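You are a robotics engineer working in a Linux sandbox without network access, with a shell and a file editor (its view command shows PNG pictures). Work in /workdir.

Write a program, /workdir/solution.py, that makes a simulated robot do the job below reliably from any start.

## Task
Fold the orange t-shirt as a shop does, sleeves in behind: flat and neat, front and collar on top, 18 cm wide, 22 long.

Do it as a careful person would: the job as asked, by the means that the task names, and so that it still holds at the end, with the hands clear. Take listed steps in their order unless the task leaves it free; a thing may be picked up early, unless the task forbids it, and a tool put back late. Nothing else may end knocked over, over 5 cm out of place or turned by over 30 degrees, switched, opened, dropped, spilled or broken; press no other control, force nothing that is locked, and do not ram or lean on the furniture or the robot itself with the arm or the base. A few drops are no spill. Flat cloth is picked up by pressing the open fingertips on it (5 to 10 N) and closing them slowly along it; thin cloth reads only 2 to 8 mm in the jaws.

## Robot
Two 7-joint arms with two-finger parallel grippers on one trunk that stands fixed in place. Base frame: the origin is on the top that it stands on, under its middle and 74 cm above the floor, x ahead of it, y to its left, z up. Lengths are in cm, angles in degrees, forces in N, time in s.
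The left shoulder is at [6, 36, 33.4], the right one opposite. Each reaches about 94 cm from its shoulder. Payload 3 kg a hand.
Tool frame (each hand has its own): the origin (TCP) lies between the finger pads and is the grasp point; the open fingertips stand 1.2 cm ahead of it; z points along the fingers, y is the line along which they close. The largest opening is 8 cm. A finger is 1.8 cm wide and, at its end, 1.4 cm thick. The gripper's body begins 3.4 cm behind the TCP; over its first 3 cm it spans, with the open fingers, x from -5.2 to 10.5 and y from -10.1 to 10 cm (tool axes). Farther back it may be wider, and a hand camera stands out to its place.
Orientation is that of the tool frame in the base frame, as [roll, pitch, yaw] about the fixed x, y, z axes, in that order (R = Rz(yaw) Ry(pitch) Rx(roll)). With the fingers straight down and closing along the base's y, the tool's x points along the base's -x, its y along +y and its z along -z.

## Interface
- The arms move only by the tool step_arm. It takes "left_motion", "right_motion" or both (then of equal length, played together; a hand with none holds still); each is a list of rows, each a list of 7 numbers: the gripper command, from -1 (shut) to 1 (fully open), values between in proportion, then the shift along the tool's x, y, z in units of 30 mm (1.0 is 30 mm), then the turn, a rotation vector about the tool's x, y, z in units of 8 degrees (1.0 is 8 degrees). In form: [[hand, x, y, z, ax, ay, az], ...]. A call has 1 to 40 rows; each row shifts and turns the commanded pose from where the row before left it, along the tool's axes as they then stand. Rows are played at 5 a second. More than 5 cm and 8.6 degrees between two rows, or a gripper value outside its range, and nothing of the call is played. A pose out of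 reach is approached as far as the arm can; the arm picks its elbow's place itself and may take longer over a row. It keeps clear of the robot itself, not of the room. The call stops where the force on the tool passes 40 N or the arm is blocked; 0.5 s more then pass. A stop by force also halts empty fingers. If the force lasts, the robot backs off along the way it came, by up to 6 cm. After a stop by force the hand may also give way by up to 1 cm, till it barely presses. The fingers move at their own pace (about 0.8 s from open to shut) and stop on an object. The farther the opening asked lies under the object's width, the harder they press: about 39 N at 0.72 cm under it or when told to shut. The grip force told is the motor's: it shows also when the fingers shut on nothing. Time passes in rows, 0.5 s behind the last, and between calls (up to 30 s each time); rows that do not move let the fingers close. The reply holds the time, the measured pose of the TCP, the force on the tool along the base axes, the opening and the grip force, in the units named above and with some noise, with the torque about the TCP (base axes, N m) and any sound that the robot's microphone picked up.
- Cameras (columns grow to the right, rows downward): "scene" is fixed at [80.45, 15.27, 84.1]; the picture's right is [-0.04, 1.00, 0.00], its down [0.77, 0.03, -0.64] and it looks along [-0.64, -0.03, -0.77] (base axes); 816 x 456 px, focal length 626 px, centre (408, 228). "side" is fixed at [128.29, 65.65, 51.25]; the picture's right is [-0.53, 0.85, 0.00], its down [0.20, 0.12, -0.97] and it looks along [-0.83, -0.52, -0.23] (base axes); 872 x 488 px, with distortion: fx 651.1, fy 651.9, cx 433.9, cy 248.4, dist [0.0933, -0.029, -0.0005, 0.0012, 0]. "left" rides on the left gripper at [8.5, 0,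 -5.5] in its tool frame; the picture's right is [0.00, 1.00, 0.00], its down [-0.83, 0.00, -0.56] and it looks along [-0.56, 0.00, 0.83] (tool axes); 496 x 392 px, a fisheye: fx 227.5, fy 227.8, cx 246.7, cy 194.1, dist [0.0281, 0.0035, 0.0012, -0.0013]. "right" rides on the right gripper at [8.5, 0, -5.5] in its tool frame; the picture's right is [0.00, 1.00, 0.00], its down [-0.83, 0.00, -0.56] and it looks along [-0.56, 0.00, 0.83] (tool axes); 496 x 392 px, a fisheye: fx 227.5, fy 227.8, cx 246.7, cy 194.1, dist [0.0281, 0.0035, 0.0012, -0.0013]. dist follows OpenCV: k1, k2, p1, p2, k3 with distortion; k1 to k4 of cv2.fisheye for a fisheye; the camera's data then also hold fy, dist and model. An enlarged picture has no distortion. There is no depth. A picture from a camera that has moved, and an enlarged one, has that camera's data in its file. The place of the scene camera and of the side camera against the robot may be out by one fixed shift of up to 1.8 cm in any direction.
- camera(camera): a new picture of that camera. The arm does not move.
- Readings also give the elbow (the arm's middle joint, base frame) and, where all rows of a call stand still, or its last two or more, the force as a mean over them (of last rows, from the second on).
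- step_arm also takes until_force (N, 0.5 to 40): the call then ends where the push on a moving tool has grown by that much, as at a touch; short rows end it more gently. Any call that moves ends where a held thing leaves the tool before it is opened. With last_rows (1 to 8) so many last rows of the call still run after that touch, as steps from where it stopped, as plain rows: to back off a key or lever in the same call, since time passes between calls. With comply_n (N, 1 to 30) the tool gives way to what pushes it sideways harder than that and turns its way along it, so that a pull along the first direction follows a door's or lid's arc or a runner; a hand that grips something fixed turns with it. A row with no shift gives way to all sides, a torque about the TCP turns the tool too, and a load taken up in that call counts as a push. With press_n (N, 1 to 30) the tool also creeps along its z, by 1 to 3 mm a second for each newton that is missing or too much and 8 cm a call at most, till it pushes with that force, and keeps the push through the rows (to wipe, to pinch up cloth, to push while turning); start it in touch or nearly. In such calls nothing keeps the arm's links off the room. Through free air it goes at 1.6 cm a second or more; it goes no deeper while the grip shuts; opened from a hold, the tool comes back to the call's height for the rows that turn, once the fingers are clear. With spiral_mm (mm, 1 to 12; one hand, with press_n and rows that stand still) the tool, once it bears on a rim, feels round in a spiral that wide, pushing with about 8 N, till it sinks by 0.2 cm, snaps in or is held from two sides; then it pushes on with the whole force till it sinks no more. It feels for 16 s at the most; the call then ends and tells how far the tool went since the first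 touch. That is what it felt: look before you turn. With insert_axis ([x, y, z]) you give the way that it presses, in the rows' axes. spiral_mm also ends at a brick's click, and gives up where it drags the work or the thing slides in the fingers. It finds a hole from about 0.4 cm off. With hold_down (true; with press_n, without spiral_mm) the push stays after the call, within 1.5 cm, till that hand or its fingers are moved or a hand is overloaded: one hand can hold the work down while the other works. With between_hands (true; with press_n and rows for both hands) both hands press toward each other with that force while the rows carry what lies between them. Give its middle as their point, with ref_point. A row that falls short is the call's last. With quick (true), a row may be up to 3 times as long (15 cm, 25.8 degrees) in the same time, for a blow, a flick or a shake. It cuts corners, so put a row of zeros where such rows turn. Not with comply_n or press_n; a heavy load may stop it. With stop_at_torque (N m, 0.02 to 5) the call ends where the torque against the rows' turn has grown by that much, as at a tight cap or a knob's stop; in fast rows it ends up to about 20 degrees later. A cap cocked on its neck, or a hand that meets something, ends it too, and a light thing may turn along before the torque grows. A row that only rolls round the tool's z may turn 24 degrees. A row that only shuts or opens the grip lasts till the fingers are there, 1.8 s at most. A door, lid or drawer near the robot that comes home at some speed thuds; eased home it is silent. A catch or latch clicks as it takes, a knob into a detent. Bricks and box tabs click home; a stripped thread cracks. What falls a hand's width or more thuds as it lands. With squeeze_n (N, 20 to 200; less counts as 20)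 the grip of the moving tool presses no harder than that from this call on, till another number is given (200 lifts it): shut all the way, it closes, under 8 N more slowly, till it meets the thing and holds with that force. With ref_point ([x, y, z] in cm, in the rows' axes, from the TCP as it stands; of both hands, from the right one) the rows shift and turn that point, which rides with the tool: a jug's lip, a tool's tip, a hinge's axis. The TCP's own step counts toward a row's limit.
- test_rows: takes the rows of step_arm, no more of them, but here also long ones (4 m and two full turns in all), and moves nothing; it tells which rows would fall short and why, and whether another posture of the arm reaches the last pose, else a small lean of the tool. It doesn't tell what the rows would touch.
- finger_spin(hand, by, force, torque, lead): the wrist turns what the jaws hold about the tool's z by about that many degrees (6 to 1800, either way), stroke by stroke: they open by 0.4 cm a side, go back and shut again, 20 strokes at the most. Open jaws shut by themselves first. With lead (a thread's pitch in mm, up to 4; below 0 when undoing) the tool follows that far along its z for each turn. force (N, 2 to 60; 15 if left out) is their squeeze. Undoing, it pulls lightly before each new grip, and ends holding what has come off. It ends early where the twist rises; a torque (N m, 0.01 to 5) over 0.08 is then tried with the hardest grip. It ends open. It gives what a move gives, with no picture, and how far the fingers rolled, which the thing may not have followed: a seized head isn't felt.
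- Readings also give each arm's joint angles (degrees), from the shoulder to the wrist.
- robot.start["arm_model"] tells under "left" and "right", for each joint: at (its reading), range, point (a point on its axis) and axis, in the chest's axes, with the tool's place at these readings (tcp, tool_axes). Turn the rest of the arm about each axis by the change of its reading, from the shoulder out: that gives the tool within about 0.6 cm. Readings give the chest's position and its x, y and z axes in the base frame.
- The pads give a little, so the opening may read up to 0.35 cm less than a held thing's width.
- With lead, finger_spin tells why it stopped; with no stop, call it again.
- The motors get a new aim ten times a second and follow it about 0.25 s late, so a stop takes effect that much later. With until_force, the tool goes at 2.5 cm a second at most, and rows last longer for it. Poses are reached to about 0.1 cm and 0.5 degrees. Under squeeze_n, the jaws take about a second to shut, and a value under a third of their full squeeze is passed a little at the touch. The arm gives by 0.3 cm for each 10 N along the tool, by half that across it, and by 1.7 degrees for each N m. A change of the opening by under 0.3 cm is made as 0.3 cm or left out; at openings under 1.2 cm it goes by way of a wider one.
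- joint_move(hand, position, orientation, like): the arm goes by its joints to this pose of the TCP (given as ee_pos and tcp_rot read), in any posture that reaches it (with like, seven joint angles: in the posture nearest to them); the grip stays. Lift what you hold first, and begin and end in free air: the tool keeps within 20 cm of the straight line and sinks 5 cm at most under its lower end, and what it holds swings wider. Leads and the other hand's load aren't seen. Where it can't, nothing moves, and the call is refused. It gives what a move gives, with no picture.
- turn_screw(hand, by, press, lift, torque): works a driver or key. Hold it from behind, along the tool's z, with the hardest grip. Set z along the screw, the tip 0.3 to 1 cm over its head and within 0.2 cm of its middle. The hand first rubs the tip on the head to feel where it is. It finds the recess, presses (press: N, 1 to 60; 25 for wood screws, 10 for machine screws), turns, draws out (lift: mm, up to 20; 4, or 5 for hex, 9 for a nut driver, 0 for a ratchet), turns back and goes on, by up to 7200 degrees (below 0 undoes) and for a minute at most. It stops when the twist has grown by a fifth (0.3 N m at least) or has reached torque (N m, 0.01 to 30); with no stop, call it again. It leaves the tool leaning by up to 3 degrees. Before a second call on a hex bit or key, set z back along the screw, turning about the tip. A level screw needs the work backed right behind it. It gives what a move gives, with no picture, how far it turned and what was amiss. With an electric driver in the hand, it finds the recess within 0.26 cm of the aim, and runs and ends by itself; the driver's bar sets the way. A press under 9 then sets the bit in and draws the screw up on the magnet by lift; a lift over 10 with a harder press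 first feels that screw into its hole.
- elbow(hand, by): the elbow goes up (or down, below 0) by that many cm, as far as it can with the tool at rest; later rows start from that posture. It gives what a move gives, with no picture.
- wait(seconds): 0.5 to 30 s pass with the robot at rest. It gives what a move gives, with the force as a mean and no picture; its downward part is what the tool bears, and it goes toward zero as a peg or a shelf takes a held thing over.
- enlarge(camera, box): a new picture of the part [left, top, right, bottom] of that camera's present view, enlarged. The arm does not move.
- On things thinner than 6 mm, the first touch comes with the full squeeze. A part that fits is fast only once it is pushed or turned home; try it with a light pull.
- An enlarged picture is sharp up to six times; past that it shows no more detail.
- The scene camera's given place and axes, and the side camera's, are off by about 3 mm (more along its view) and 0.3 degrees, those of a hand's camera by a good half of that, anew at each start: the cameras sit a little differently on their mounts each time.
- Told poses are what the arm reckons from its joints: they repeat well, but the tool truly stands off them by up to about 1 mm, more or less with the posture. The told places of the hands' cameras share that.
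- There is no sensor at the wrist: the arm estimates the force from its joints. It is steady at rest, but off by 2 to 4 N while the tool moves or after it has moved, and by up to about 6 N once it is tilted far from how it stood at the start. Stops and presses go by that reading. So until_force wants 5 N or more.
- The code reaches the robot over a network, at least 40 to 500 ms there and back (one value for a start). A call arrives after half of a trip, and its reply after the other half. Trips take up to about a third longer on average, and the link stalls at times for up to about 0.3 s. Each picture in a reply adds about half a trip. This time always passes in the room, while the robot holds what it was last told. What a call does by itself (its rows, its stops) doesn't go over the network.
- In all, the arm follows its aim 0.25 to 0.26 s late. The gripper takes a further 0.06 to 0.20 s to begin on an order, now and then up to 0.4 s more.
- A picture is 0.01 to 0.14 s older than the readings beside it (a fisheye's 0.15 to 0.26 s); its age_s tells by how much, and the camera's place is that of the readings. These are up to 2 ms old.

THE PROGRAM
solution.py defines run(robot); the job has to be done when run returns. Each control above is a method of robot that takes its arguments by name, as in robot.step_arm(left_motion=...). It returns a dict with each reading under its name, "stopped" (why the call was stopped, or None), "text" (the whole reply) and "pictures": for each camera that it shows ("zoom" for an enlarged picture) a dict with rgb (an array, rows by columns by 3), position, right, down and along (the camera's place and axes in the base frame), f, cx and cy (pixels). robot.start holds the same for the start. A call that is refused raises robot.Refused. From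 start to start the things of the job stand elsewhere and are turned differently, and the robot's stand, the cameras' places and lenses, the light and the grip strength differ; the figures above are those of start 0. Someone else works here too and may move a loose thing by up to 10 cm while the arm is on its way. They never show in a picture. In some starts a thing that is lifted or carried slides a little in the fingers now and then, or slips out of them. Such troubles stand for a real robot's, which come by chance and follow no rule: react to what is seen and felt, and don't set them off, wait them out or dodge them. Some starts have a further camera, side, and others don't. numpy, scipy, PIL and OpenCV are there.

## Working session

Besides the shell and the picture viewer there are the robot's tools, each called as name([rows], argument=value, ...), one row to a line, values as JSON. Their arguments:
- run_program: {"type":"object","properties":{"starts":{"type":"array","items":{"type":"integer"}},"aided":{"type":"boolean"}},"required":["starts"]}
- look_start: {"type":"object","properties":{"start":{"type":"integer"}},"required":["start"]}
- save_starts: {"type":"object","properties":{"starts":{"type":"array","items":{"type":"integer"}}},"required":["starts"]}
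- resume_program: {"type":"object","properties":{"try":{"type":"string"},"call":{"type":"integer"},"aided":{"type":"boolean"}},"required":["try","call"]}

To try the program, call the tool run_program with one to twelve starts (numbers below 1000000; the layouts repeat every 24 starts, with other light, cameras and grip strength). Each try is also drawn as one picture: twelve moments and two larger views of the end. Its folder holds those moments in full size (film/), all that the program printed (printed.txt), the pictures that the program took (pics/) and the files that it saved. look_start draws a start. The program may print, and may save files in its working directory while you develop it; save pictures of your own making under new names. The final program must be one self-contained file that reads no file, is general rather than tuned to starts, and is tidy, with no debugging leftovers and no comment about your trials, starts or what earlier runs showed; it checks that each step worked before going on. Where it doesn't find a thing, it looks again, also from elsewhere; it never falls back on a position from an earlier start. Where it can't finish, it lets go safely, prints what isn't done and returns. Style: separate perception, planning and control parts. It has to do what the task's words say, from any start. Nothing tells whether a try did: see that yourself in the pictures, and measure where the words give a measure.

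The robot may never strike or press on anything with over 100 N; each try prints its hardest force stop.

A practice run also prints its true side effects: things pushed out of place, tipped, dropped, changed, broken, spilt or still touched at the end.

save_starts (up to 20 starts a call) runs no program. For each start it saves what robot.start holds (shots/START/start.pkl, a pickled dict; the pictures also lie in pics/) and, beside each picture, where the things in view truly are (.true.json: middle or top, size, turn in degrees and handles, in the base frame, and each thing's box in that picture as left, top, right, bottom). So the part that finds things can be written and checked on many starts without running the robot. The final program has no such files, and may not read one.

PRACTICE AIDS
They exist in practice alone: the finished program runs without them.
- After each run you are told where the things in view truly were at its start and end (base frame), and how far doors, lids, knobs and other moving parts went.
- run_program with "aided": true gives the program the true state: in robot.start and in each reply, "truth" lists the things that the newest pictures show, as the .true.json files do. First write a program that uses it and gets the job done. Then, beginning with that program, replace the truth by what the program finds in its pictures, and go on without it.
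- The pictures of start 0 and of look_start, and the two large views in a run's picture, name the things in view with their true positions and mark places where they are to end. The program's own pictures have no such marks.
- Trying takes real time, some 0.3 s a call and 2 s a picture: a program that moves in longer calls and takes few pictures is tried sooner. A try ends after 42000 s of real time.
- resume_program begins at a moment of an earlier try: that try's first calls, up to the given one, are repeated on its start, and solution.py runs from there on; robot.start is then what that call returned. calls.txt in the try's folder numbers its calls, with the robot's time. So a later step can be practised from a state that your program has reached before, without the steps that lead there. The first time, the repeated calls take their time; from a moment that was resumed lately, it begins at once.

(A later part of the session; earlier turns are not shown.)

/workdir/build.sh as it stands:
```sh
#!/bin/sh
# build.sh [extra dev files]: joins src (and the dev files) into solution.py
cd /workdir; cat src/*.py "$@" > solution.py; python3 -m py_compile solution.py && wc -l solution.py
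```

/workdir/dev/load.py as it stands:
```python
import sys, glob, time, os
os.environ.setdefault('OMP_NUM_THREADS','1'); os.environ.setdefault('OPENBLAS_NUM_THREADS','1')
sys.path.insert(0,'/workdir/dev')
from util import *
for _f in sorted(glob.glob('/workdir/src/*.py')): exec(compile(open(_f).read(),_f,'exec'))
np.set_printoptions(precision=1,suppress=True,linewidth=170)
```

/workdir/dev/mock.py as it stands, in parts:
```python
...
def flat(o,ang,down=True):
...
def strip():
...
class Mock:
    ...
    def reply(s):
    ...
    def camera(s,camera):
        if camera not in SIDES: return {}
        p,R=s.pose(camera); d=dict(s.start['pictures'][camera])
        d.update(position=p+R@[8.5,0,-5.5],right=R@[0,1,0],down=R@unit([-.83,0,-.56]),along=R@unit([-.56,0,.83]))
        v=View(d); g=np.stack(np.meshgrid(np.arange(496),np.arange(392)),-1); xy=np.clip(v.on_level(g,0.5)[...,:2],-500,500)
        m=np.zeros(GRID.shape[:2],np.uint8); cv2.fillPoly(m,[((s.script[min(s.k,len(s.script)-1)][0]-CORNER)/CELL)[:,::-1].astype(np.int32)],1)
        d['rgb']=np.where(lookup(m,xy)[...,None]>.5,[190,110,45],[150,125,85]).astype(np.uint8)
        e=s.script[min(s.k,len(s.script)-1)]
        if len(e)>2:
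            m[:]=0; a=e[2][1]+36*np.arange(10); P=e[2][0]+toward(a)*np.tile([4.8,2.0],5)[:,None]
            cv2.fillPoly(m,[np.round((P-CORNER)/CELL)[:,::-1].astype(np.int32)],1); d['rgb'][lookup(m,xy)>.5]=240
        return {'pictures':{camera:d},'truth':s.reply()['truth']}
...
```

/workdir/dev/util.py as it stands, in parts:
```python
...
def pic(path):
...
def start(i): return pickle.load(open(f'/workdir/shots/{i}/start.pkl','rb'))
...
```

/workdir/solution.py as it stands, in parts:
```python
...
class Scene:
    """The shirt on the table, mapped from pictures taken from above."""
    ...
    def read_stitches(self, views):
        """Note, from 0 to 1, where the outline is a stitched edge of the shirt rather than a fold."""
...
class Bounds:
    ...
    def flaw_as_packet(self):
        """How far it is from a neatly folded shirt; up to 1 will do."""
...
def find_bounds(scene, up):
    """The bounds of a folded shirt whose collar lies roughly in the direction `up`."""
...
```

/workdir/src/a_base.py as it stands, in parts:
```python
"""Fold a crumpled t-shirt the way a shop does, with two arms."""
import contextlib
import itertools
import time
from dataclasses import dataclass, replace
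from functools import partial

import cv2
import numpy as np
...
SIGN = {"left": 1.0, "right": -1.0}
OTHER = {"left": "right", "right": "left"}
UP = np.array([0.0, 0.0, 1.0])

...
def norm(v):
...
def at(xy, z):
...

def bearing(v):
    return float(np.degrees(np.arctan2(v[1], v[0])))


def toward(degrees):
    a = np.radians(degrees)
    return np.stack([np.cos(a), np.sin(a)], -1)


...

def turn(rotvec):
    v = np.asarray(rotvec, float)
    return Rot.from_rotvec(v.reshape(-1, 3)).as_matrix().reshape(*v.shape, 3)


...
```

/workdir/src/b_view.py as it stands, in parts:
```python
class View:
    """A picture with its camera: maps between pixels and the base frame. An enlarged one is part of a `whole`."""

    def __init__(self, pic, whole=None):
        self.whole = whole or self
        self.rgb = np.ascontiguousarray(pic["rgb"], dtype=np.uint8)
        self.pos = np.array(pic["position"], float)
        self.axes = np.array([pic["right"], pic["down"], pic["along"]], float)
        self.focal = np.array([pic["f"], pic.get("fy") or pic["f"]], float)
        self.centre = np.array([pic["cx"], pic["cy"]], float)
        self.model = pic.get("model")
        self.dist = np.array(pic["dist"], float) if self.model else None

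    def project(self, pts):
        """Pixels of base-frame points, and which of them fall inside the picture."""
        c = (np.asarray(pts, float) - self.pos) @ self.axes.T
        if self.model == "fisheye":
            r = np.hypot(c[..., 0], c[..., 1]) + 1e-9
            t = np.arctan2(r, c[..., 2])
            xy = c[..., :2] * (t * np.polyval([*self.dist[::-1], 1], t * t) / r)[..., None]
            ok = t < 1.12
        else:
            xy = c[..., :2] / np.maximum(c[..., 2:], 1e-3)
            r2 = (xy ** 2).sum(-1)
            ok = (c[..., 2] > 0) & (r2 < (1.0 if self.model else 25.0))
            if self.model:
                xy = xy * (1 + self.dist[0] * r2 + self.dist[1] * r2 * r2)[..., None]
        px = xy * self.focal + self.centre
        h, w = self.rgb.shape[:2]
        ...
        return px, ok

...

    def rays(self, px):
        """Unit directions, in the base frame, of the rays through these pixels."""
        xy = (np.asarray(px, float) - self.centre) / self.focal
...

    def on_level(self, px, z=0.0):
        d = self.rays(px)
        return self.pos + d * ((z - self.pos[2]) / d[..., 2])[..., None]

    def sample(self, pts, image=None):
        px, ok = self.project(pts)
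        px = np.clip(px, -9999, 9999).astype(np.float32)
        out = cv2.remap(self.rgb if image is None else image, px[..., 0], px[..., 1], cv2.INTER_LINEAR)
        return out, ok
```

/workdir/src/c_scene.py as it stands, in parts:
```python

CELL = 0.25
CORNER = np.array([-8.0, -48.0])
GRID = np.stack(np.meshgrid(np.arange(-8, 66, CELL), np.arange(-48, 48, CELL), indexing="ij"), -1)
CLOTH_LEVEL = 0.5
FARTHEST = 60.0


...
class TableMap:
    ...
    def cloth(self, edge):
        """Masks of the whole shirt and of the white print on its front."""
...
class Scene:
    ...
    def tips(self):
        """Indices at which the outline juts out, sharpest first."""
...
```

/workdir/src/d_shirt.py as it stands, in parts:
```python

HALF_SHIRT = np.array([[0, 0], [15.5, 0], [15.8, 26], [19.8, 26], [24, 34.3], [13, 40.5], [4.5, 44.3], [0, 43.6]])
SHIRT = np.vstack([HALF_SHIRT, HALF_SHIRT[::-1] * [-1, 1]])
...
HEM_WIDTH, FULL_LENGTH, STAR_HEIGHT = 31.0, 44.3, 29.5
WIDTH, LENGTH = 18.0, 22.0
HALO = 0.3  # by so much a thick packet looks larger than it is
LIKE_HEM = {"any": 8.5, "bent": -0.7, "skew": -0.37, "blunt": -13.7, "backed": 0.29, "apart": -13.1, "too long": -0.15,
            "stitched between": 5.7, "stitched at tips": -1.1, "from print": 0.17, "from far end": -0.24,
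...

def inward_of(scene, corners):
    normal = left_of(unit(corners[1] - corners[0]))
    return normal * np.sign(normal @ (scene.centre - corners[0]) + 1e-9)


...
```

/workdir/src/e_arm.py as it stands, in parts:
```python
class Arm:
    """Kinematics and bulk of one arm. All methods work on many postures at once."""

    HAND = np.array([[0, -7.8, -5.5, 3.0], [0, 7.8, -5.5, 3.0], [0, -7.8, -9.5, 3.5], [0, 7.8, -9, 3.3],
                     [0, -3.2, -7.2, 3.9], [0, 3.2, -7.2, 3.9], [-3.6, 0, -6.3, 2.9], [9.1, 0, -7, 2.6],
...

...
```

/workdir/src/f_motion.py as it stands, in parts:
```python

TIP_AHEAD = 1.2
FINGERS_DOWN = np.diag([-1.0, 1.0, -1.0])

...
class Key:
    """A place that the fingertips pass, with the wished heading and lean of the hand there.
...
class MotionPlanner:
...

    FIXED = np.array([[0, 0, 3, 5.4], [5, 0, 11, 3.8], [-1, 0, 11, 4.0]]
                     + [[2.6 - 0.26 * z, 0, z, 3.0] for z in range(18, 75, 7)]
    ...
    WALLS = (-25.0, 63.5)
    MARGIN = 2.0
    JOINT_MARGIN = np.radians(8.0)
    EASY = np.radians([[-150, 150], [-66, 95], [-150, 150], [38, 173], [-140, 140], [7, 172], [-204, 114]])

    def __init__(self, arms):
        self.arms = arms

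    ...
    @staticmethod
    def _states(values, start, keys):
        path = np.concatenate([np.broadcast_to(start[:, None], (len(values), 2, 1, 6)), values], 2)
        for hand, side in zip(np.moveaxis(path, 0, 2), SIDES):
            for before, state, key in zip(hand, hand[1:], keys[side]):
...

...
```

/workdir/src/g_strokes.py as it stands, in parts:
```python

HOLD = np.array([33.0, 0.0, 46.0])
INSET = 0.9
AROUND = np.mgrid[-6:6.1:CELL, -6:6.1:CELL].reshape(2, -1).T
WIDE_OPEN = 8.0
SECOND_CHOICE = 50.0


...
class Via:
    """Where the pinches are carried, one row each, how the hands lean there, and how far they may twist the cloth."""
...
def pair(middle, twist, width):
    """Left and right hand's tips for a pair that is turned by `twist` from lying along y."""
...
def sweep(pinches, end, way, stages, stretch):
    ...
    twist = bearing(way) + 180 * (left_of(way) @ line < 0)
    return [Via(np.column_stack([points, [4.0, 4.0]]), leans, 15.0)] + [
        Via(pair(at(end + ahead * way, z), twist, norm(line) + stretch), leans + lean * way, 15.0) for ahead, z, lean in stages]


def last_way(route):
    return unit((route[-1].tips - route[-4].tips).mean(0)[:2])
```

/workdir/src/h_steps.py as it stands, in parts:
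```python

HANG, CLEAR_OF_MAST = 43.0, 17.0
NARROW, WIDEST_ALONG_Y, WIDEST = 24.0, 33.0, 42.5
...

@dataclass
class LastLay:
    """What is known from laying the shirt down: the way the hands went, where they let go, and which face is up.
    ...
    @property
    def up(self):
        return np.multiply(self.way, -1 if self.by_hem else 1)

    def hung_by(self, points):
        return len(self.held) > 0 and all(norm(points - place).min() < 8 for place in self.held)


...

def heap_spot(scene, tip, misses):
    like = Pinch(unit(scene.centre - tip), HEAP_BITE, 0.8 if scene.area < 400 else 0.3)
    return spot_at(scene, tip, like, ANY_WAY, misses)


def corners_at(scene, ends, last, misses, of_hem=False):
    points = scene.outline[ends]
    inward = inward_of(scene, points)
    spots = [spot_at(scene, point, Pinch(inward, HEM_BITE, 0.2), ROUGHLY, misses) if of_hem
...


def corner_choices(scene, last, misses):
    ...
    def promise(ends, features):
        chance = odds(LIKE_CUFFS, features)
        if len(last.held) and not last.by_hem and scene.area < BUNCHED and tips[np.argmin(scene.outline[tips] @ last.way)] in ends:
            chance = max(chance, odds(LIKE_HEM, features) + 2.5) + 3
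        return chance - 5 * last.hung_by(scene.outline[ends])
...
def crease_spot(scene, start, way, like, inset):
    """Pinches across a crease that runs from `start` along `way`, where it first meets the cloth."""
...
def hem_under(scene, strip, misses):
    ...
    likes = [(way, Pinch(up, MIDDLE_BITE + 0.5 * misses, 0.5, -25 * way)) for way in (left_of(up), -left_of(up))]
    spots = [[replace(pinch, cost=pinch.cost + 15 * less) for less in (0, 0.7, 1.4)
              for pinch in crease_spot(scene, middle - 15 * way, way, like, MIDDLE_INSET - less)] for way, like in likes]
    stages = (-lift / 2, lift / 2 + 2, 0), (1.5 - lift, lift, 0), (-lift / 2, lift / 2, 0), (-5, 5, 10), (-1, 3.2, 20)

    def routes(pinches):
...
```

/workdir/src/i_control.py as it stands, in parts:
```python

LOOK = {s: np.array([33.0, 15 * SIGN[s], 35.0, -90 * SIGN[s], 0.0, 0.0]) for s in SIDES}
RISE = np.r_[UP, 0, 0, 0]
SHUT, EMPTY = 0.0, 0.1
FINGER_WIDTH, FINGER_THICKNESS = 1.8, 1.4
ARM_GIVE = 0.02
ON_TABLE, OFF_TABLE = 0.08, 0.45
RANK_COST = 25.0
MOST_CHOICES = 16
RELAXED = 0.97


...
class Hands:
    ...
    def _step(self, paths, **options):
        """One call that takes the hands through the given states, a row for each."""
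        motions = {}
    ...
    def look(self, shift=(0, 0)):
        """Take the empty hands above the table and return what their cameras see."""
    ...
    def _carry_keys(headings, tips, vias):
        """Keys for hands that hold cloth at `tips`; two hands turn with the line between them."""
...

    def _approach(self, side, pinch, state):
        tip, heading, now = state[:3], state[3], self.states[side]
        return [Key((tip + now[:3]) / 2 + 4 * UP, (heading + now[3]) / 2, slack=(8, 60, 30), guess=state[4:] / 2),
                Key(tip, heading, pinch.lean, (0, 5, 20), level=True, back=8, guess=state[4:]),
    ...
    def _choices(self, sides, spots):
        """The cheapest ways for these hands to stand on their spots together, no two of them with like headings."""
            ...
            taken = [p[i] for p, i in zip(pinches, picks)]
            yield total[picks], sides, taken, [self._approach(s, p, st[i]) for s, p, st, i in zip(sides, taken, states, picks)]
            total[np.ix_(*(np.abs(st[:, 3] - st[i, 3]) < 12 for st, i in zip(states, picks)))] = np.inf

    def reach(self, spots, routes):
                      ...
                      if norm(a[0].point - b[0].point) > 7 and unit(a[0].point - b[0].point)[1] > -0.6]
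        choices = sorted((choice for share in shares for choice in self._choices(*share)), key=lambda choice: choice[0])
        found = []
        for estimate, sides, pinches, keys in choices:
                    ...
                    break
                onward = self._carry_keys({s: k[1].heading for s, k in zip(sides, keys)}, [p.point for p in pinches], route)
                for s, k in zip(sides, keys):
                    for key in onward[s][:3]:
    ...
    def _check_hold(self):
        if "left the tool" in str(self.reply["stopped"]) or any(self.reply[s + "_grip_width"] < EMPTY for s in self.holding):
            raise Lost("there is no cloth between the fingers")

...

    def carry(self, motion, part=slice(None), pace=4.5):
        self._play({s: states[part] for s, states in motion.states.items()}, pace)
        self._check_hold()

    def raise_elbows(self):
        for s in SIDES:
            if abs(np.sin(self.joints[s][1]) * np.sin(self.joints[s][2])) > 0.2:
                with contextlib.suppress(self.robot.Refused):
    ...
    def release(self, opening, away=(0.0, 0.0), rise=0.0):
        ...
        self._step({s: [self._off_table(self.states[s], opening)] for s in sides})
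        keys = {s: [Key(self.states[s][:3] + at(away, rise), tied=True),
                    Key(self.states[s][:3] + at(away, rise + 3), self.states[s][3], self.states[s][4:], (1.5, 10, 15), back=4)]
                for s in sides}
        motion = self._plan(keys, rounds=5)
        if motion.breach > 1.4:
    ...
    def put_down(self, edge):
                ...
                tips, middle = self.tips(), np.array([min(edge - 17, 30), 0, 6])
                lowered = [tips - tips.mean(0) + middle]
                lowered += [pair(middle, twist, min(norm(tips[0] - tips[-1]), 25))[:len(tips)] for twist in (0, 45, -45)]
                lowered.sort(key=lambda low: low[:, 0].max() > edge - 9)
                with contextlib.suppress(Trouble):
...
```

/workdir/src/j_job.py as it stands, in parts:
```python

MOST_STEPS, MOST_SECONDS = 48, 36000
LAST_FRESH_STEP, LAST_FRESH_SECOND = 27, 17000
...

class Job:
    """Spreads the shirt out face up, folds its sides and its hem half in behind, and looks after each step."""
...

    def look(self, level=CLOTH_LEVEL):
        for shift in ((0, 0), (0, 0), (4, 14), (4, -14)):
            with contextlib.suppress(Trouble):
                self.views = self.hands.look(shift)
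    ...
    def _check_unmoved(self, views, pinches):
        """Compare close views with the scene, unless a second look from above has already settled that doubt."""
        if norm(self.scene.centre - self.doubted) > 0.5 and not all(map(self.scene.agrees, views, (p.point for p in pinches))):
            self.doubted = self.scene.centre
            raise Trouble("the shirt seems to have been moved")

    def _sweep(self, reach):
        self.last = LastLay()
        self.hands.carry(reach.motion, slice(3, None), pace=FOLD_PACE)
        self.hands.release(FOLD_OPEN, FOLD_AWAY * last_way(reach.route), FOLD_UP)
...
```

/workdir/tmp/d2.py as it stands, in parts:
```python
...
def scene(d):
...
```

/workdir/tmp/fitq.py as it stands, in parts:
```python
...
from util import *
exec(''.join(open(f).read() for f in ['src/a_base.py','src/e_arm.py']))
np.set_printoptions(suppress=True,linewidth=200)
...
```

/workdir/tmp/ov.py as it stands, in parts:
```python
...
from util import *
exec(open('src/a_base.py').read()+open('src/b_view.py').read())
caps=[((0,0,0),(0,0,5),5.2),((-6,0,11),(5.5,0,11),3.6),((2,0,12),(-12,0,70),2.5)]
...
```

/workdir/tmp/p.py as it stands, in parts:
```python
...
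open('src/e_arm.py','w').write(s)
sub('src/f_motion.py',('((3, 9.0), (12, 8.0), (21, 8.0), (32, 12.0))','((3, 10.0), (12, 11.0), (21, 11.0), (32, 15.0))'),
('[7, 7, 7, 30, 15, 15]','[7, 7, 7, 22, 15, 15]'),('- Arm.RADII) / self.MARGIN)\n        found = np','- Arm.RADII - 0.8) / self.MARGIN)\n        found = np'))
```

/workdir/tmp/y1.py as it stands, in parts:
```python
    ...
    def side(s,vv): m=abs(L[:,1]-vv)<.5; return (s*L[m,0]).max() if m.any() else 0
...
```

```bash
cd /workdir && for f in runs/029_*/log.txt; do awk '/NOTE waited/{f=1} f' $f | grep -A1 "_motion': [4-7]} " | grep -v "left_motion.*right_motion" | grep -o "p=\[[^]]*, [12]\.[0-9]*\] F=\[[^]]*\]" | sed 's/p=.*, \([0-9.]*\)\] F=.*, \(.*\)\]/\1:\2/' | tr '\n' ' '; echo; done
python3 - <<'E'
def sub(f,a,b):
    f='src/'+f; s=open(f).read(); assert s.count(a)==1,(f,a,s.count(a)); open(f,'w').write(s.replace(a,b))
def head(title): return f"# {'-'*118}\n# {title}\n# {'-'*118}\n"
a='a_base.py'
sub(a,'"""Fold a crumpled t-shirt the way a shop does, with two arms."""','''"""Fold a crumpled t-shirt the way a shop does, with two arms.

The shirt is hung by two corners and laid down again till it lies flat on its back. It is then lifted by a crease
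and laid down on its two sides, lifted by its middle and laid down on its hem half, and patted flat. The hands'
cameras look at the result of every step, and the job starts over when the shirt has not come out neat.

Lengths are in cm and angles in degrees, in the base frame; joint angles are in radians.
"""''')
sub(a,'def bearing(v):\n','def bearing(v):\n    """Angle of a direction on the table, from x toward y."""\n')
sub(a,'def toward(degrees):\n','def toward(degrees):\n    """Unit directions on the table for these bearings."""\n')
sub(a,'def turn(rotvec):\n','def turn(rotvec):\n    """Rotation matrices for rotation vectors."""\n')
sub('b_view.py','class View:',head('Perception: cameras')+'\nclass View:')
sub('b_view.py','    def on_level(self, px, z=0.0):\n','    def on_level(self, px, z=0.0):\n')
c='c_scene.py'
sub(c,'CELL = 0.25\n',head('Perception: the cloth on the table')+'\nCELL = 0.25  # of the table maps\n')
sub(c,'CLOTH_LEVEL = 0.5\nFARTHEST = 60.0\n',"CLOTH_LEVEL = 0.5  # height of the outline of cloth that lies spread out\nFARTHEST = 60.0  # stands for the table's edge where none is in view\n")
d='d_shirt.py'
sub(d,'HALF_SHIRT = np',head('Perception: the shape of the shirt')+'\n# Outline of the flat shirt, from the middle of its hem past armpit, cuff and shoulder to its neck.\nHALF_SHIRT = np')
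sub(d,'WIDTH, LENGTH = 18.0, 22.0\n','WIDTH, LENGTH = 18.0, 22.0  # of the folded shirt\n')
sub(d,'LIKE_HEM = {','\n# Weights of `pair_features` that tell the corners of the hem, and the cuffs, from other tips of the outline.\nLIKE_HEM = {')
sub(d,'def inward_of(scene, corners):\n','def inward_of(scene, corners):\n    """The direction square to the line between two corners that leads into the cloth."""\n')
e='e_arm.py'
s=open('src/'+e).read(); i,j=s.index('    HAND = np'),s.index('    RADII')
sub(e,s[i:j],'''    # Spheres that cover the hand: their centres in the tool frame, and their radii.
    HAND = np.array([[0, -7.8, -5.5, 3.0], [0, 7.8, -5.5, 3.0], [0, -7.8, -9.5, 3.5], [0, 7.8, -9, 3.3],
                     [0, -3.2, -7.2, 3.9], [0, 3.2, -7.2, 3.9], [-3.6, 0, -6.3, 2.9], [9.1, 0, -7, 2.6],
                     [5.5, 0, -8.7, 1.8], [-4.0, 4.3, -13.5, 3.9], [0, 0, -14, 4.8], [0, 0, -20, 4.8],
                     [0, 0, -26, 5.0]])
''')
sub(e,'class Arm:','\n\n'+head('Planning: motions of the arms')+'\nclass Arm:')
f='f_motion.py'
sub(f,'TIP_AHEAD = 1.2\n','TIP_AHEAD = 1.2  # from the TCP to the fingertips\n')
sub(f,'    FIXED = np','    # Spheres that cover the mast and the two shoulders, the free room along x, and the easy range of each joint.\n    FIXED = np')
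sub(f,'''    MARGIN = 2.0
    JOINT_MARGIN = np.radians(8.0)
    EASY = np.radians([[-150, 150], [-66, 95], [-150, 150], [38, 173], [-140, 140], [7, 172], [-204, 114]])
''','''    EASY = np.radians([[-150, 150], [-66, 95], [-150, 150], [38, 173], [-140, 140], [7, 172], [-204, 114]])
    MARGIN, JOINT_MARGIN = 2.0, np.radians(8.0)
''')
sub(f,'    def _states(values, start, keys):\n','    def _states(values, start, keys):\n        """Paths of both hands from their start through the values, as the keys constrain them."""\n')
g='g_strokes.py'
sub(g,'''HOLD = np.array([33.0, 0.0, 46.0])
INSET = 0.9
''',head('Planning: pinches, and routes for the cloth')+'''
HOLD = np.array([33.0, 0.0, 46.0])  # where the hands draw the hanging shirt taut
INSET = 0.9  # from the cloth's edge to a finger that stands on it
''')
sub(g,'SECOND_CHOICE = 50.0\n','SECOND_CHOICE = 50.0  # cost of a pinch that is taken only where a better kind is out of reach\n')
sub(g,'''    return [Via(np.column_stack([points, [4.0, 4.0]]), leans, 15.0)] + [
        Via(pair(at(end + ahead * way, z), twist, norm(line) + stretch), leans + lean * way, 15.0) for ahead, z, lean in stages]
''','''    vias = [Via(pair(at(end + ahead * way, z), twist, norm(line) + stretch), leans + lean * way, 15.0)
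            for ahead, z, lean in stages]
    return [Via(np.column_stack([points, [4.0, 4.0]]), leans, 15.0), *vias]
''')
sub(g,'def last_way(route):\n','def last_way(route):\n    """The direction in which the hands go at the end of a route."""\n')
h='h_steps.py'
s=open('src/'+h).read(); i,j=s.index('HANG, CLEAR'),s.index('@dataclass\nclass LastLay')
sub(h,s[i:j],head('Planning: the steps that spread and fold the shirt')+'''
HANG = 43.0  # length of the hanging shirt
CLEAR_OF_MAST = 17.0
NARROW, WIDEST_ALONG_Y, WIDEST = 24.0, 33.0, 42.5  # distances between the two hands
HEAPED, BUNCHED, OPEN = 450, 650, 800  # areas that the shirt covers
HEAP_BITE, HEM_BITE, RIDGE_BITE, MIDDLE_BITE = 2.8, 2.8, 3.6, 5.5

# The long fold: the pinched crease's distance from the shirt's axis, and the width of the front between the creases.
RIDGE, PANEL = WIDTH / 2 - 0.7, WIDTH - 1.2
RIDGE_INSET, RIDGE_STRETCH = 1.3, 1.0

# The cross fold: the pinches' distance from the collar's end. The bend of the crease adds the rest of the length.
COLLAR_HALF = LENGTH - 0.9
MIDDLE_INSET, MIDDLE_STRETCH, MIDDLE_LIFT = 2.8, -1.0, 19.5

# Places to pat the packet, beside its axis and from its cross crease.
PATS, PAT_OPEN = [(u, v) for v in (2.6, 8.3, 14.0) for u in (-4.2, 4.2)], 4.0

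# Angles by which a pinch may be turned, with their costs.
SQUARELY = {0: 0, 20: 8, -20: 8, 40: 32, -40: 32}
ROUGHLY = {0: 0, 35: 6, -35: 6, 70: 20, -70: 20}
ANY_WAY = dict.fromkeys((0, 45, 90, 135), 0)


''')
sub(h,'''        if len(last.held) and not last.by_hem and scene.area < BUNCHED and tips[np.argmin(scene.outline[tips] @ last.way)] in ends:
''','''        lowest = tips[np.argmin(scene.outline[tips] @ last.way)]
        if len(last.held) and not last.by_hem and scene.area < BUNCHED and lowest in ends:
''')
sub(h,'''    spots = [[replace(pinch, cost=pinch.cost + 15 * less) for less in (0, 0.7, 1.4)
              for pinch in crease_spot(scene, middle - 15 * way, way, like, MIDDLE_INSET - less)] for way, like in likes]
''','''    spots = [[replace(pinch, cost=pinch.cost + 15 * less) for less in (0, 0.7, 1.4)
              for pinch in crease_spot(scene, middle - 15 * way, way, like, MIDDLE_INSET - less)]
             for way, like in likes]
''')
sub(h,'''    def hung_by(self, points):
''','''    def hung_by(self, points):
        """Whether these are the places that it last hung by."""
''')
sub(h,'''    def up(self):
''','''    def up(self):
        """The direction in which the collar is thought to lie."""
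''')
sub(h,'def heap_spot(scene, tip, misses):\n','def heap_spot(scene, tip, misses):\n    """The ways to pinch a tip of which nothing more is known."""\n')
sub(h,'def corners_at(scene, ends, last, misses, of_hem=False):\n','def corners_at(scene, ends, last, misses, of_hem=False):\n    """The corners at two indices of the outline."""\n')
k='i_control.py'
sub(k,'LOOK = {s:',head('Control')+"\n# A hand's state is the place of its fingertips, its heading, and its lean along x and y.\nLOOK = {s:")
sub(k,'SHUT, EMPTY = 0.0, 0.1\n','SHUT, EMPTY = 0.0, 0.1  # the opening asked for a pinch, and the opening read when it has missed\n')
sub(k,'ARM_GIVE = 0.02\nON_TABLE, OFF_TABLE = 0.08, 0.45\nRANK_COST = 25.0\nMOST_CHOICES = 16\nRELAXED = 0.97\n',
"ARM_GIVE = 0.02  # cm for each N\nON_TABLE, OFF_TABLE = 0.08, 0.45  # lowest heights of a finger's edge when it pinches and when it lets go\nRANK_COST = 25.0  # of each better route that is passed over\nMOST_CHOICES = 16\nRELAXED = 0.97  # width of hanging cloth, as a part of its width when taut\n")
sub(k,'''            yield total[picks], sides, taken, [self._approach(s, p, st[i]) for s, p, st, i in zip(sides, taken, states, picks)]
''','''            approaches = [self._approach(s, p, st[i]) for s, p, st, i in zip(sides, taken, states, picks)]
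            yield total[picks], sides, taken, approaches
''')
sub(k,'''        choices = sorted((choice for share in shares for choice in self._choices(*share)), key=lambda choice: choice[0])
''','''        choices = sorted((choice for share in shares for choice in self._choices(*share)), key=lambda choice: choice[0])
''')
sub(k,'''                onward = self._carry_keys({s: k[1].heading for s, k in zip(sides, keys)}, [p.point for p in pinches], route)
''','''                headings = {s: k[1].heading for s, k in zip(sides, keys)}
                onward = self._carry_keys(headings, [p.point for p in pinches], route)
''')
sub(k,'''        if "left the tool" in str(self.reply["stopped"]) or any(self.reply[s + "_grip_width"] < EMPTY for s in self.holding):
''','''        empty = any(self.reply[s + "_grip_width"] < EMPTY for s in self.holding)
        if empty or "left the tool" in str(self.reply["stopped"]):
''')
sub(k,'''        keys = {s: [Key(self.states[s][:3] + at(away, rise), tied=True),
                    Key(self.states[s][:3] + at(away, rise + 3), self.states[s][3], self.states[s][4:], (1.5, 10, 15), back=4)]
                for s in sides}
''','''        keys = {s: [Key(state[:3] + at(away, rise), tied=True),
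                    Key(state[:3] + at(away, rise + 3), state[3], state[4:], (1.5, 10, 15), back=4)]
                for s, state in self.states.items() if s in sides}
''')
sub(k,'''                lowered = [tips - tips.mean(0) + middle]
                lowered += [pair(middle, twist, min(norm(tips[0] - tips[-1]), 25))[:len(tips)] for twist in (0, 45, -45)]
''','''                width, lowered = min(norm(tips[0] - tips[-1]), 25), [tips - tips.mean(0) + middle]
                lowered += [pair(middle, twist, width)[:len(tips)] for twist in (0, 45, -45)]
''')
sub(k,'''        """One call that takes the hands through the given states, a row for each."""''','''        """One call that takes the hands through the given states, a row for each. Returns why it stopped, if it did."""''')
sub(k,'    def _approach(self, side, pinch, state):\n','    def _approach(self, side, pinch, state):\n        """Keys that take a hand halfway, above its pinch, and down next to the cloth."""\n')
sub(k,'    def carry(self, motion, part=slice(None), pace=4.5):\n','    def carry(self, motion, part=slice(None), pace=4.5):\n        """Play a part of a motion, and check that the cloth is still held."""\n')
sub(k,'    def raise_elbows(self):\n','    def raise_elbows(self):\n        """Bring an elbow that has swung out back on top."""\n')
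j='j_job.py'
s=open('src/'+j).read(); a,b=s.index('MOST_STEPS, MOST'),s.index('class Job')
sub(j,s[a:b],head('The job')+'''
MOST_STEPS, MOST_SECONDS = 48, 36000  # after these the job is given up
LAST_FRESH_STEP, LAST_FRESH_SECOND = 27, 17000  # after these a folded shirt is not undone again
MOST_IN_VAIN = 5
STRIP_LEVEL, PACKET_LEVEL = 1.0, 1.2  # heights of the outline of folded cloth
LAY_PACE, FOLD_PACE = 2.2, 2.4
FOLD_OPEN, FOLD_AWAY, FOLD_UP = 3.5, 2.0, 2.0  # how the fingers let go of a crease

# Limits for a flat shirt and for a neat packet. Each step that has been taken eases them a little.
TRUE_STAR, FLAT_MISFIT, FLAT_GAPS, LEEWAY_A_STEP = 0.5, 1.25, np.array([5.2, 2.5, 2.1]), 0.03
FLAW_A_STEP, HOPELESS = 0.006, 1.4


''')
sub(j,'''        if norm(self.scene.centre - self.doubted) > 0.5 and not all(map(self.scene.agrees, views, (p.point for p in pinches))):
''','''        settled = norm(self.scene.centre - self.doubted) <= 0.5
        if not settled and not all(map(self.scene.agrees, views, (p.point for p in pinches))):
''')
sub(j,'    def look(self, level=CLOTH_LEVEL):\n','    def look(self, level=CLOTH_LEVEL):\n        """Map the shirt from above; where it does not show, look again, and from either side."""\n')
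sub(j,'    def _sweep(self, reach):\n','    def _sweep(self, reach):\n        """Carry the cloth along its planned route and let go."""\n')
E
./build.sh; awk 'length>120{print FILENAME": "FNR": "length}' src/*.py; python3 tmp/u7.py 193; grep -n "on_level\|\.rays(" solution.py; python3 -m pyflakes solution.py 2>&1 | head; python3 - <<'E'
import re,collections
s=open('/workdir/solution.py').read(); n=collections.Counter(re.findall(r'[A-Za-z_]\w+',s))
print([k for k in set(re.findall(r'(?:def|class) (\w+)',s))|set(re.findall(r'\b[A-Z][A-Z_]{2,}\b',s)) if n[k]==1]); print([m.start() for m in re.finditer(r'\n{4,}',s)])
E
```

```text
2.56:5.2 2.5:3.5 2.41:3.3 
2.53:6.3 2.48:4.4 2.57:3.8 
2.69:8.7 2.7:6.6 2.53:4.4 
2.4:5.4 2.42:4.8 2.44:3.6 
2.49:3.8 2.4:5.4 2.42:5.1 
2.35:4.3 2.41:2.9 2.36:3.3 
2.45:5.5 2.59:10.0 2.48:4.6 
2.41:3.7 2.55:7.1 2.47:3.3 
2.54:5.1 2.48:2.3 2.68:7.5 
2.53:3.1 2.47:2.8 2.53:3.7 
2.28:2.0 2.46:4.4 2.44:5.4 

1614 solution.py
The shirt is folded, front on top, 18.2 cm wide, 22.5 cm long and 2.5 cm thick.
98 c0ea7c663796b35eec9d70c065d4c5c5
145:    def on_level(self, px, z=0.0):
146:        d = self.rays(px)
python3.13: No module named pyflakes
['OTHER', 'CHAIN_APPROX_NONE', 'on_level', 'MORPH_ELLIPSE', 'RETR_EXTERNAL', 'INTER_LINEAR', '__str__', 'run']
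[5805, 28823]
```

```bash
cd /workdir && cp src/b_view.py dev/full_view.py && echo "exec(open('/workdir/dev/full_view.py').read())" >> dev/load.py && python3 - <<'E'
import re,glob
def sub(f,a,b):
    f='src/'+f; s=open(f).read(); assert s.count(a)==1,(f,a,s.count(a)); open(f,'w').write(s.replace(a,b))
sub('a_base.py','OTHER = {"left": "right", "right": "left"}\n','')
s=open('src/b_view.py').read(); i,j=s.index('    def rays('),s.index('    def sample(')
sub('b_view.py',s[i:j],'')
sub('b_view.py','''        self.model = pic.get("model")
        self.dist = np.array(pic["dist"], float) if self.model else None
''','''        self.fisheye = np.array(pic["dist"], float) if pic.get("model") == "fisheye" else None
''')
sub('b_view.py','''        if self.model == "fisheye":''','''        if self.fisheye is not None:''')
sub('b_view.py','self.dist[::-1]','self.fisheye[::-1]')
sub('b_view.py','''            r2 = (xy ** 2).sum(-1)
            ok = (c[..., 2] > 0) & (r2 < (1.0 if self.model else 25.0))
            if self.model:
                xy = xy * (1 + self.dist[0] * r2 + self.dist[1] * r2 * r2)[..., None]
''','''            ok = (c[..., 2] > 0) & (norm(xy) < 5.0)
''')
sub('b_view.py','''    def sample(self, pts, image=None):
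''','''    def sample(self, pts, image):
        """Values of an image of this view at base-frame points, and which of them fall inside it."""
''')
sub('b_view.py','''        out = cv2.remap(self.rgb if image is None else image, px[..., 0], px[..., 1], cv2.INTER_LINEAR)
        return out, ok
''','''        return cv2.remap(image, px[..., 0], px[..., 1], cv2.INTER_LINEAR), ok
''')
F=sorted(glob.glob('src/*.py'))
for n,f in enumerate(F):
    s=open(f).read().strip('\n'); open(f,'w').write(('\n\n' if n else '')+s+'\n')
E
./build.sh; grep -n "\.sample(" solution.py | cut -c1-150; python3 tmp/u7.py 193; python3 - <<'E'
import re,sys; sys.path.insert(0,'/workdir/dev'); from util import *
import importlib.util as u; sp=u.spec_from_file_location('s','/workdir/solution.py'); S=u.module_from_spec(sp); sys.modules['s']=S; sp.loader.exec_module(S)
print([m.start() for m in re.finditer(r'\n{4,}',open('/workdir/solution.py').read())])
import glob,os
for d in sorted(glob.glob('/workdir/runs/029_*'))[:11]:
    last=lambda k:S.View(pic(sorted(glob.glob(d+f'/pics/*_{k}.png'),key=lambda f:int(os.path.basename(f).split('_')[0]))[-1]))
    sc=S.Scene([last(k) for k in S.SIDES],1.2); b=S.find_bounds(sc,[0,np.sign(sc.centre[1])]); z=S.View(pic(sorted(glob.glob(d+'/pics/*_zoom.png'))[-1]),sc.views[0]); sc.read_stitches([z])
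    print(d[-3:],b,round(b.filled,2),round(b.off_centre,1),round(b.flaw_as_packet(),2),round(sc.stitched.mean(),2))
E
```

```text
1586 solution.py
190:    rgb, inside = view.sample(points, cv2.GaussianBlur(view.rgb.astype(np.float32), (0, 0), view.focal[0] / 900))
210:        laid = view.sample(np.dstack([GRID[box], np.full(mask[box].shape, z)]), light)[0]
226:        rgb, inside = view.sample(ground, cv2.GaussianBlur(view.rgb.astype(np.float32), (0, 0), 0.6))
[]
192 18.5 cm wide, 25.3 cm long and 2.3 cm thick 0.87 1.4 1.85 0.18
193 18.4 cm wide, 25.9 cm long and 2.4 cm thick 0.9 0.1 2.27 0.13
196 18.0 cm wide, 25.0 cm long and 2.6 cm thick 0.87 0.6 1.69 0.14
199 18.6 cm wide, 23.7 cm long and 2.4 cm thick 0.88 0.1 0.9 0.18
202 18.3 cm wide, 24.3 cm long and 2.7 cm thick 0.86 0.5 1.23 0.12
204 20.7 cm wide, 24.8 cm long and 2.2 cm thick 0.84 0.3 1.53 0.12
206 19.0 cm wide, 24.5 cm long and 2.6 cm thick 0.9 0.5 1.35 0.14
207 20.1 cm wide, 25.0 cm long and 2.0 cm thick 0.83 1.9 1.7 0.23
209 19.2 cm wide, 24.2 cm long and 2.6 cm thick 0.88 0.9 1.21 0.18
210 19.0 cm wide, 24.0 cm long and 2.5 cm thick 0.87 1.8 1.06 0.23
212 19.1 cm wide, 24.7 cm long and 2.0 cm thick 0.88 0.6 1.51 0.12Traceback (most recent call last):
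  File "/workdir/tmp/u7.py", line 9, in <module>
    M.step_arm=spy; MOST_STEPS=9; run(M); print(len(H),hashlib.md5(''.join(H).encode()).hexdigest()); open('h.txt','w').write('\n'.join(H))
                                  ~~~^^^
  File "<string>", line 1584, in run
  File "<string>", line 1567, in finish
  File "<string>", line 1418, in look
  File "<string>", line 1171, in look
  File "<string>", line 1143, in _views
  File "<string>", line 57, in camera
AttributeError: 'View' object has no attribute 'on_level'
```

```bash
cd /workdir && echo "FullView=View" >> dev/load.py && sed -i 's/v=View(d); g=/v=FullView(d); g=/' dev/mock.py && python3 tmp/u7.py 193 && sed -i 's/^COLLAR_HALF = LENGTH - 0.9/COLLAR_HALF = LENGTH - 1.2/; ' src/h_steps.py && sed -i 's/^HALO = 0.3 /HALO = 0.4 /' src/d_shirt.py && ./build.sh && python3 tmp/u7.py 192 && mkdir -p bak/030 && cp src/* bak/030/ && sed -n '/^# The job/,$p' solution.py; ls shots | sort -n | tail -3
```

```text
The shirt is folded, front on top, 18.2 cm wide, 22.5 cm long and 2.5 cm thick.
98 c0ea7c663796b35eec9d70c065d4c5c5
1586 solution.py
The shirt is folded, front on top, 18.2 cm wide, 22.5 cm long and 2.5 cm thick.
98 7290b2d5e45bf144476571b572dfdff4
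# The job
# ----------------------------------------------------------------------------------------------------------------------

MOST_STEPS, MOST_SECONDS = 48, 36000  # after these the job is given up
LAST_FRESH_STEP, LAST_FRESH_SECOND = 27, 17000  # after these a folded shirt is not undone again
MOST_IN_VAIN = 5
STRIP_LEVEL, PACKET_LEVEL = 1.0, 1.2  # heights of the outline of folded cloth
LAY_PACE, FOLD_PACE = 2.2, 2.4
FOLD_OPEN, FOLD_AWAY, FOLD_UP = 3.5, 2.0, 2.0  # how the fingers let go of a crease

# Limits for a flat shirt and for a neat packet. Each step that has been taken eases them a little.
TRUE_STAR, FLAT_MISFIT, FLAT_GAPS, LEEWAY_A_STEP = 0.5, 1.25, np.array([5.2, 2.5, 2.1]), 0.03
FLAW_A_STEP, HOPELESS = 0.006, 1.4


class Job:
    """Spreads the shirt out face up, folds its sides and its hem half in behind, and looks after each step."""

    def __init__(self, robot):
        self.hands = Hands(robot)
        self.views, self.scene, self.edge = None, None, FARTHEST
        self.last, self.doubted = LastLay(), np.zeros(2)
        self.steps = self.earlier_steps = self.misses = 0
        self.began = time.monotonic()

    def look(self, level=CLOTH_LEVEL):
        """Map the shirt from above; where it does not show, look again, and from either side."""
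        for shift in ((0, 0), (0, 0), (4, 14), (4, -14)):
            with contextlib.suppress(Trouble):
                self.views = self.hands.look(shift)
                self.scene = Scene(self.views, level, self.edge)
                self.edge = self.scene.edge
                return
        raise GiveUp("the shirt is not to be seen on the table")

    def step(self, spots, routes, carry):
        """Pinch the spots, carry them and let go. Returns whether that worked, or None if there is no safe way."""
        def onto_table(pinches):
            return [route for route in routes(pinches) if route[-1].tips[:, 0].max() < self.edge - 0.5]

        reach = self.hands.reach(spots, onto_table) if all(spots) else None
        if not reach:
            return None
        self.steps += 1
        if self.steps > MOST_STEPS or time.monotonic() - self.began > MOST_SECONDS:
            raise GiveUp("the shirt would not lie flat, or not fold neatly, in the steps that there was time for")
        try:
            self._check_unmoved(self.hands.hover(reach), reach.pinches)
            self.hands.press(reach)
            self.hands.close()
            carry(reach)
        except Trouble as trouble:
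            print(f"step {self.steps} failed: {trouble}")
            self.misses += isinstance(trouble, Lost)
            self.hands.put_down(self.edge)
            return False
        self.misses = 0
        return True

    def _check_unmoved(self, views, pinches):
        """Compare close views with the scene, unless a second look from above has already settled that doubt."""
        settled = norm(self.scene.centre - self.doubted) <= 0.5
        if not settled and not all(map(self.scene.agrees, views, (p.point for p in pinches))):
            self.doubted = self.scene.centre
            raise Trouble("the shirt seems to have been moved")

    def _sweep(self, reach):
        """Carry the cloth along its planned route and let go."""
        self.last = LastLay()
        self.hands.carry(reach.motion, slice(3, None), pace=FOLD_PACE)
        self.hands.release(FOLD_OPEN, FOLD_AWAY * last_way(reach.route), FOLD_UP)
        self.last = LastLay(last_way(reach.route), reach.route[-1].tips[:, :2])

    def _hang_and_lay(self, corners, reach):
        """Lift the shirt, draw it taut between the hands, and lay it down."""
        by_hem = self.last.by_hem + 1 if corners.of_hem else 0
        self.last = LastLay()
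        self.hands.carry(reach.motion, slice(3, 6))
        width = self.hands.stretch(corners.widest(reach.pinches), 0.25 if by_hem else 0.4)
        self.hands.raise_elbows()
        route, motion = self.hands.way(lays(corners, reach.pinches, self.hands.tips(), width, self.edge))
        self.hands.carry(motion, pace=LAY_PACE)
        way = last_way(route)
        self.hands.release(3.5, 2.5 * way)
        self.last = LastLay(way, route[-1].tips[:, :2], by_hem)
        if way[0] > 0.7 and self.scene.area > OPEN:
            # Laid away from the robot the shirt is pleated, so the star no longer tells which face is up.
            self.last.face_up = corners.faces_robot(reach.pinches)

    def hang_by(self, corners):
        return self.step(corners.spots, partial(hangs, corners, edge=self.edge), partial(self._hang_and_lay, corners))

    def draw_out(self, tip):
        return self.step([heap_spot(self.scene, tip, self.misses)], partial(trails, edge=self.edge), self._sweep)

    def hang_once(self, afresh=False):
        """Hang the shirt by two corners and lay it down again; with no two in reach, draw it out by one.

        To begin afresh it is drawn out by its far end, which also gets it out of lying on its side.
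        """
        self.scene.read_stitches([self.hands.close_up(self.views, part) for part in self.scene.quarters()])
        far_end = self.scene.outline[np.argmax(self.scene.outline @ self.last.up)] - 4 * self.last.up
        tries = itertools.chain(map(self.draw_out, [far_end] if afresh else []),
                                map(self.hang_by, corner_choices(self.scene, self.last, self.misses)),
                                map(self.draw_out, self.scene.outline[self.scene.tips()]))
        if all(worked is None for worked in tries):
            raise GiveUp("no corner of the shirt is within reach")
        self.look()

    def flat_shirt(self):
        """The shirt's pose, if it lies flat on its back. The more steps have been taken, the less flat will do."""
        if not self.scene.star or self.scene.star.trueness < TRUE_STAR:
            return None
        shirt, leeway = find_shirt(self.scene), 1 + LEEWAY_A_STEP * (self.steps - self.earlier_steps)
        flat = shirt.misfit(self.scene) < leeway * FLAT_MISFIT and (shirt.gaps(self.scene) < leeway * FLAT_GAPS).all()
        return shirt if flat else None

    def spread_out(self):
        """Hang and lay the shirt till it lies flat. Lays by the hem that leave it otherwise count as in vain."""
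        self.earlier_steps, in_vain = self.steps, 0
        self.hang_once()
        while not self.flat_shirt():
            if self.last.by_hem:
                front_shows = self.scene.star and lookup(self.scene.depth, self.scene.star.middle) > 6
                in_vain += 1 if front_shows else MOST_IN_VAIN / 2
            afresh = in_vain >= MOST_IN_VAIN
            self.hang_once(afresh)
            in_vain = 0 if afresh else in_vain

    def _fold(self, spots, routes, up, level):
        """Make one fold and look at it. Returns the shirt's new bounds, or None if the fold failed."""
        worked = self.step(spots, routes, self._sweep)
        if worked is None:
            raise Trouble("a crease of the shirt is out of reach")
        self.look(level if worked else CLOTH_LEVEL)
        if not worked:
            return None
        folded = find_bounds(self.scene, up)
        self.last = LastLay(-folded.up, by_hem=2)
        return folded

    def fold_sides(self):
        """Fold both sides and their sleeves in behind. Returns the bounds of the strip."""
        for shirt in iter(self.flat_shirt, None):
            strip = self._fold(*sides_under(self.scene, shirt, self.misses), [0, shirt.up[1]], STRIP_LEVEL)
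            if strip:
                return strip
        raise Trouble("the shirt no longer lies flat")

    def fold_in_half(self, strip):
        """Fold the hem half in behind. Returns the bounds of the packet."""
        while strip.length > 35 and (self.will_do(strip.flaw_as_strip()) or not self.may_start_over()):
            packet = self._fold(*hem_under(self.scene, strip, self.misses), strip.up, PACKET_LEVEL)
            if packet:
                return packet
            strip = find_bounds(self.scene, strip.up)
        raise Trouble(f"with its sides folded the shirt is {strip}, and not tidy")

    def pat_flat(self, packet):
        """Press the packet down, place by place, while it may yet do. Returns its new bounds."""
        for place in PATS:
            if packet.flaw_as_packet() > HOPELESS and self.may_start_over():
                break
            reach = self.hands.reach(*pat_at(packet, *place))
            if reach:
                self.hands.pat(reach)
                self.look(PACKET_LEVEL)
                packet = find_bounds(self.scene, packet.up)
        return packet

    def will_do(self, flaw):
        return flaw < 1 + FLAW_A_STEP * self.steps

    def may_start_over(self):
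        return self.steps <= LAST_FRESH_STEP and time.monotonic() - self.began < LAST_FRESH_SECOND

    def finish(self):
        """Fold the shirt, and do it again while the result is not neat and there are steps to spare."""
        self.look()
        while True:
            try:
                self.spread_out()
                packet = self.pat_flat(self.fold_in_half(self.fold_sides()))
            except Trouble as trouble:
                print(f"Starting over: {trouble}.")
                continue
            if self.will_do(packet.flaw_as_packet()):
                return packet
            if not self.may_start_over():
                raise GiveUp(f"it is {packet}, and not neat")
            print(f"Starting over: the shirt is {packet}, and not neat.")


def run(robot):
    try:
        print(f"The shirt is folded, front on top, {Job(robot).finish()}.")
    except GiveUp as reason:
        print(f"The shirt is not folded as asked: {reason}.")
210
212
216
```

```bash
cd /workdir
grep -c "log(\|truth" solution.py; cp solution.py bak/030/solution.py.txt
```

```text
4
```

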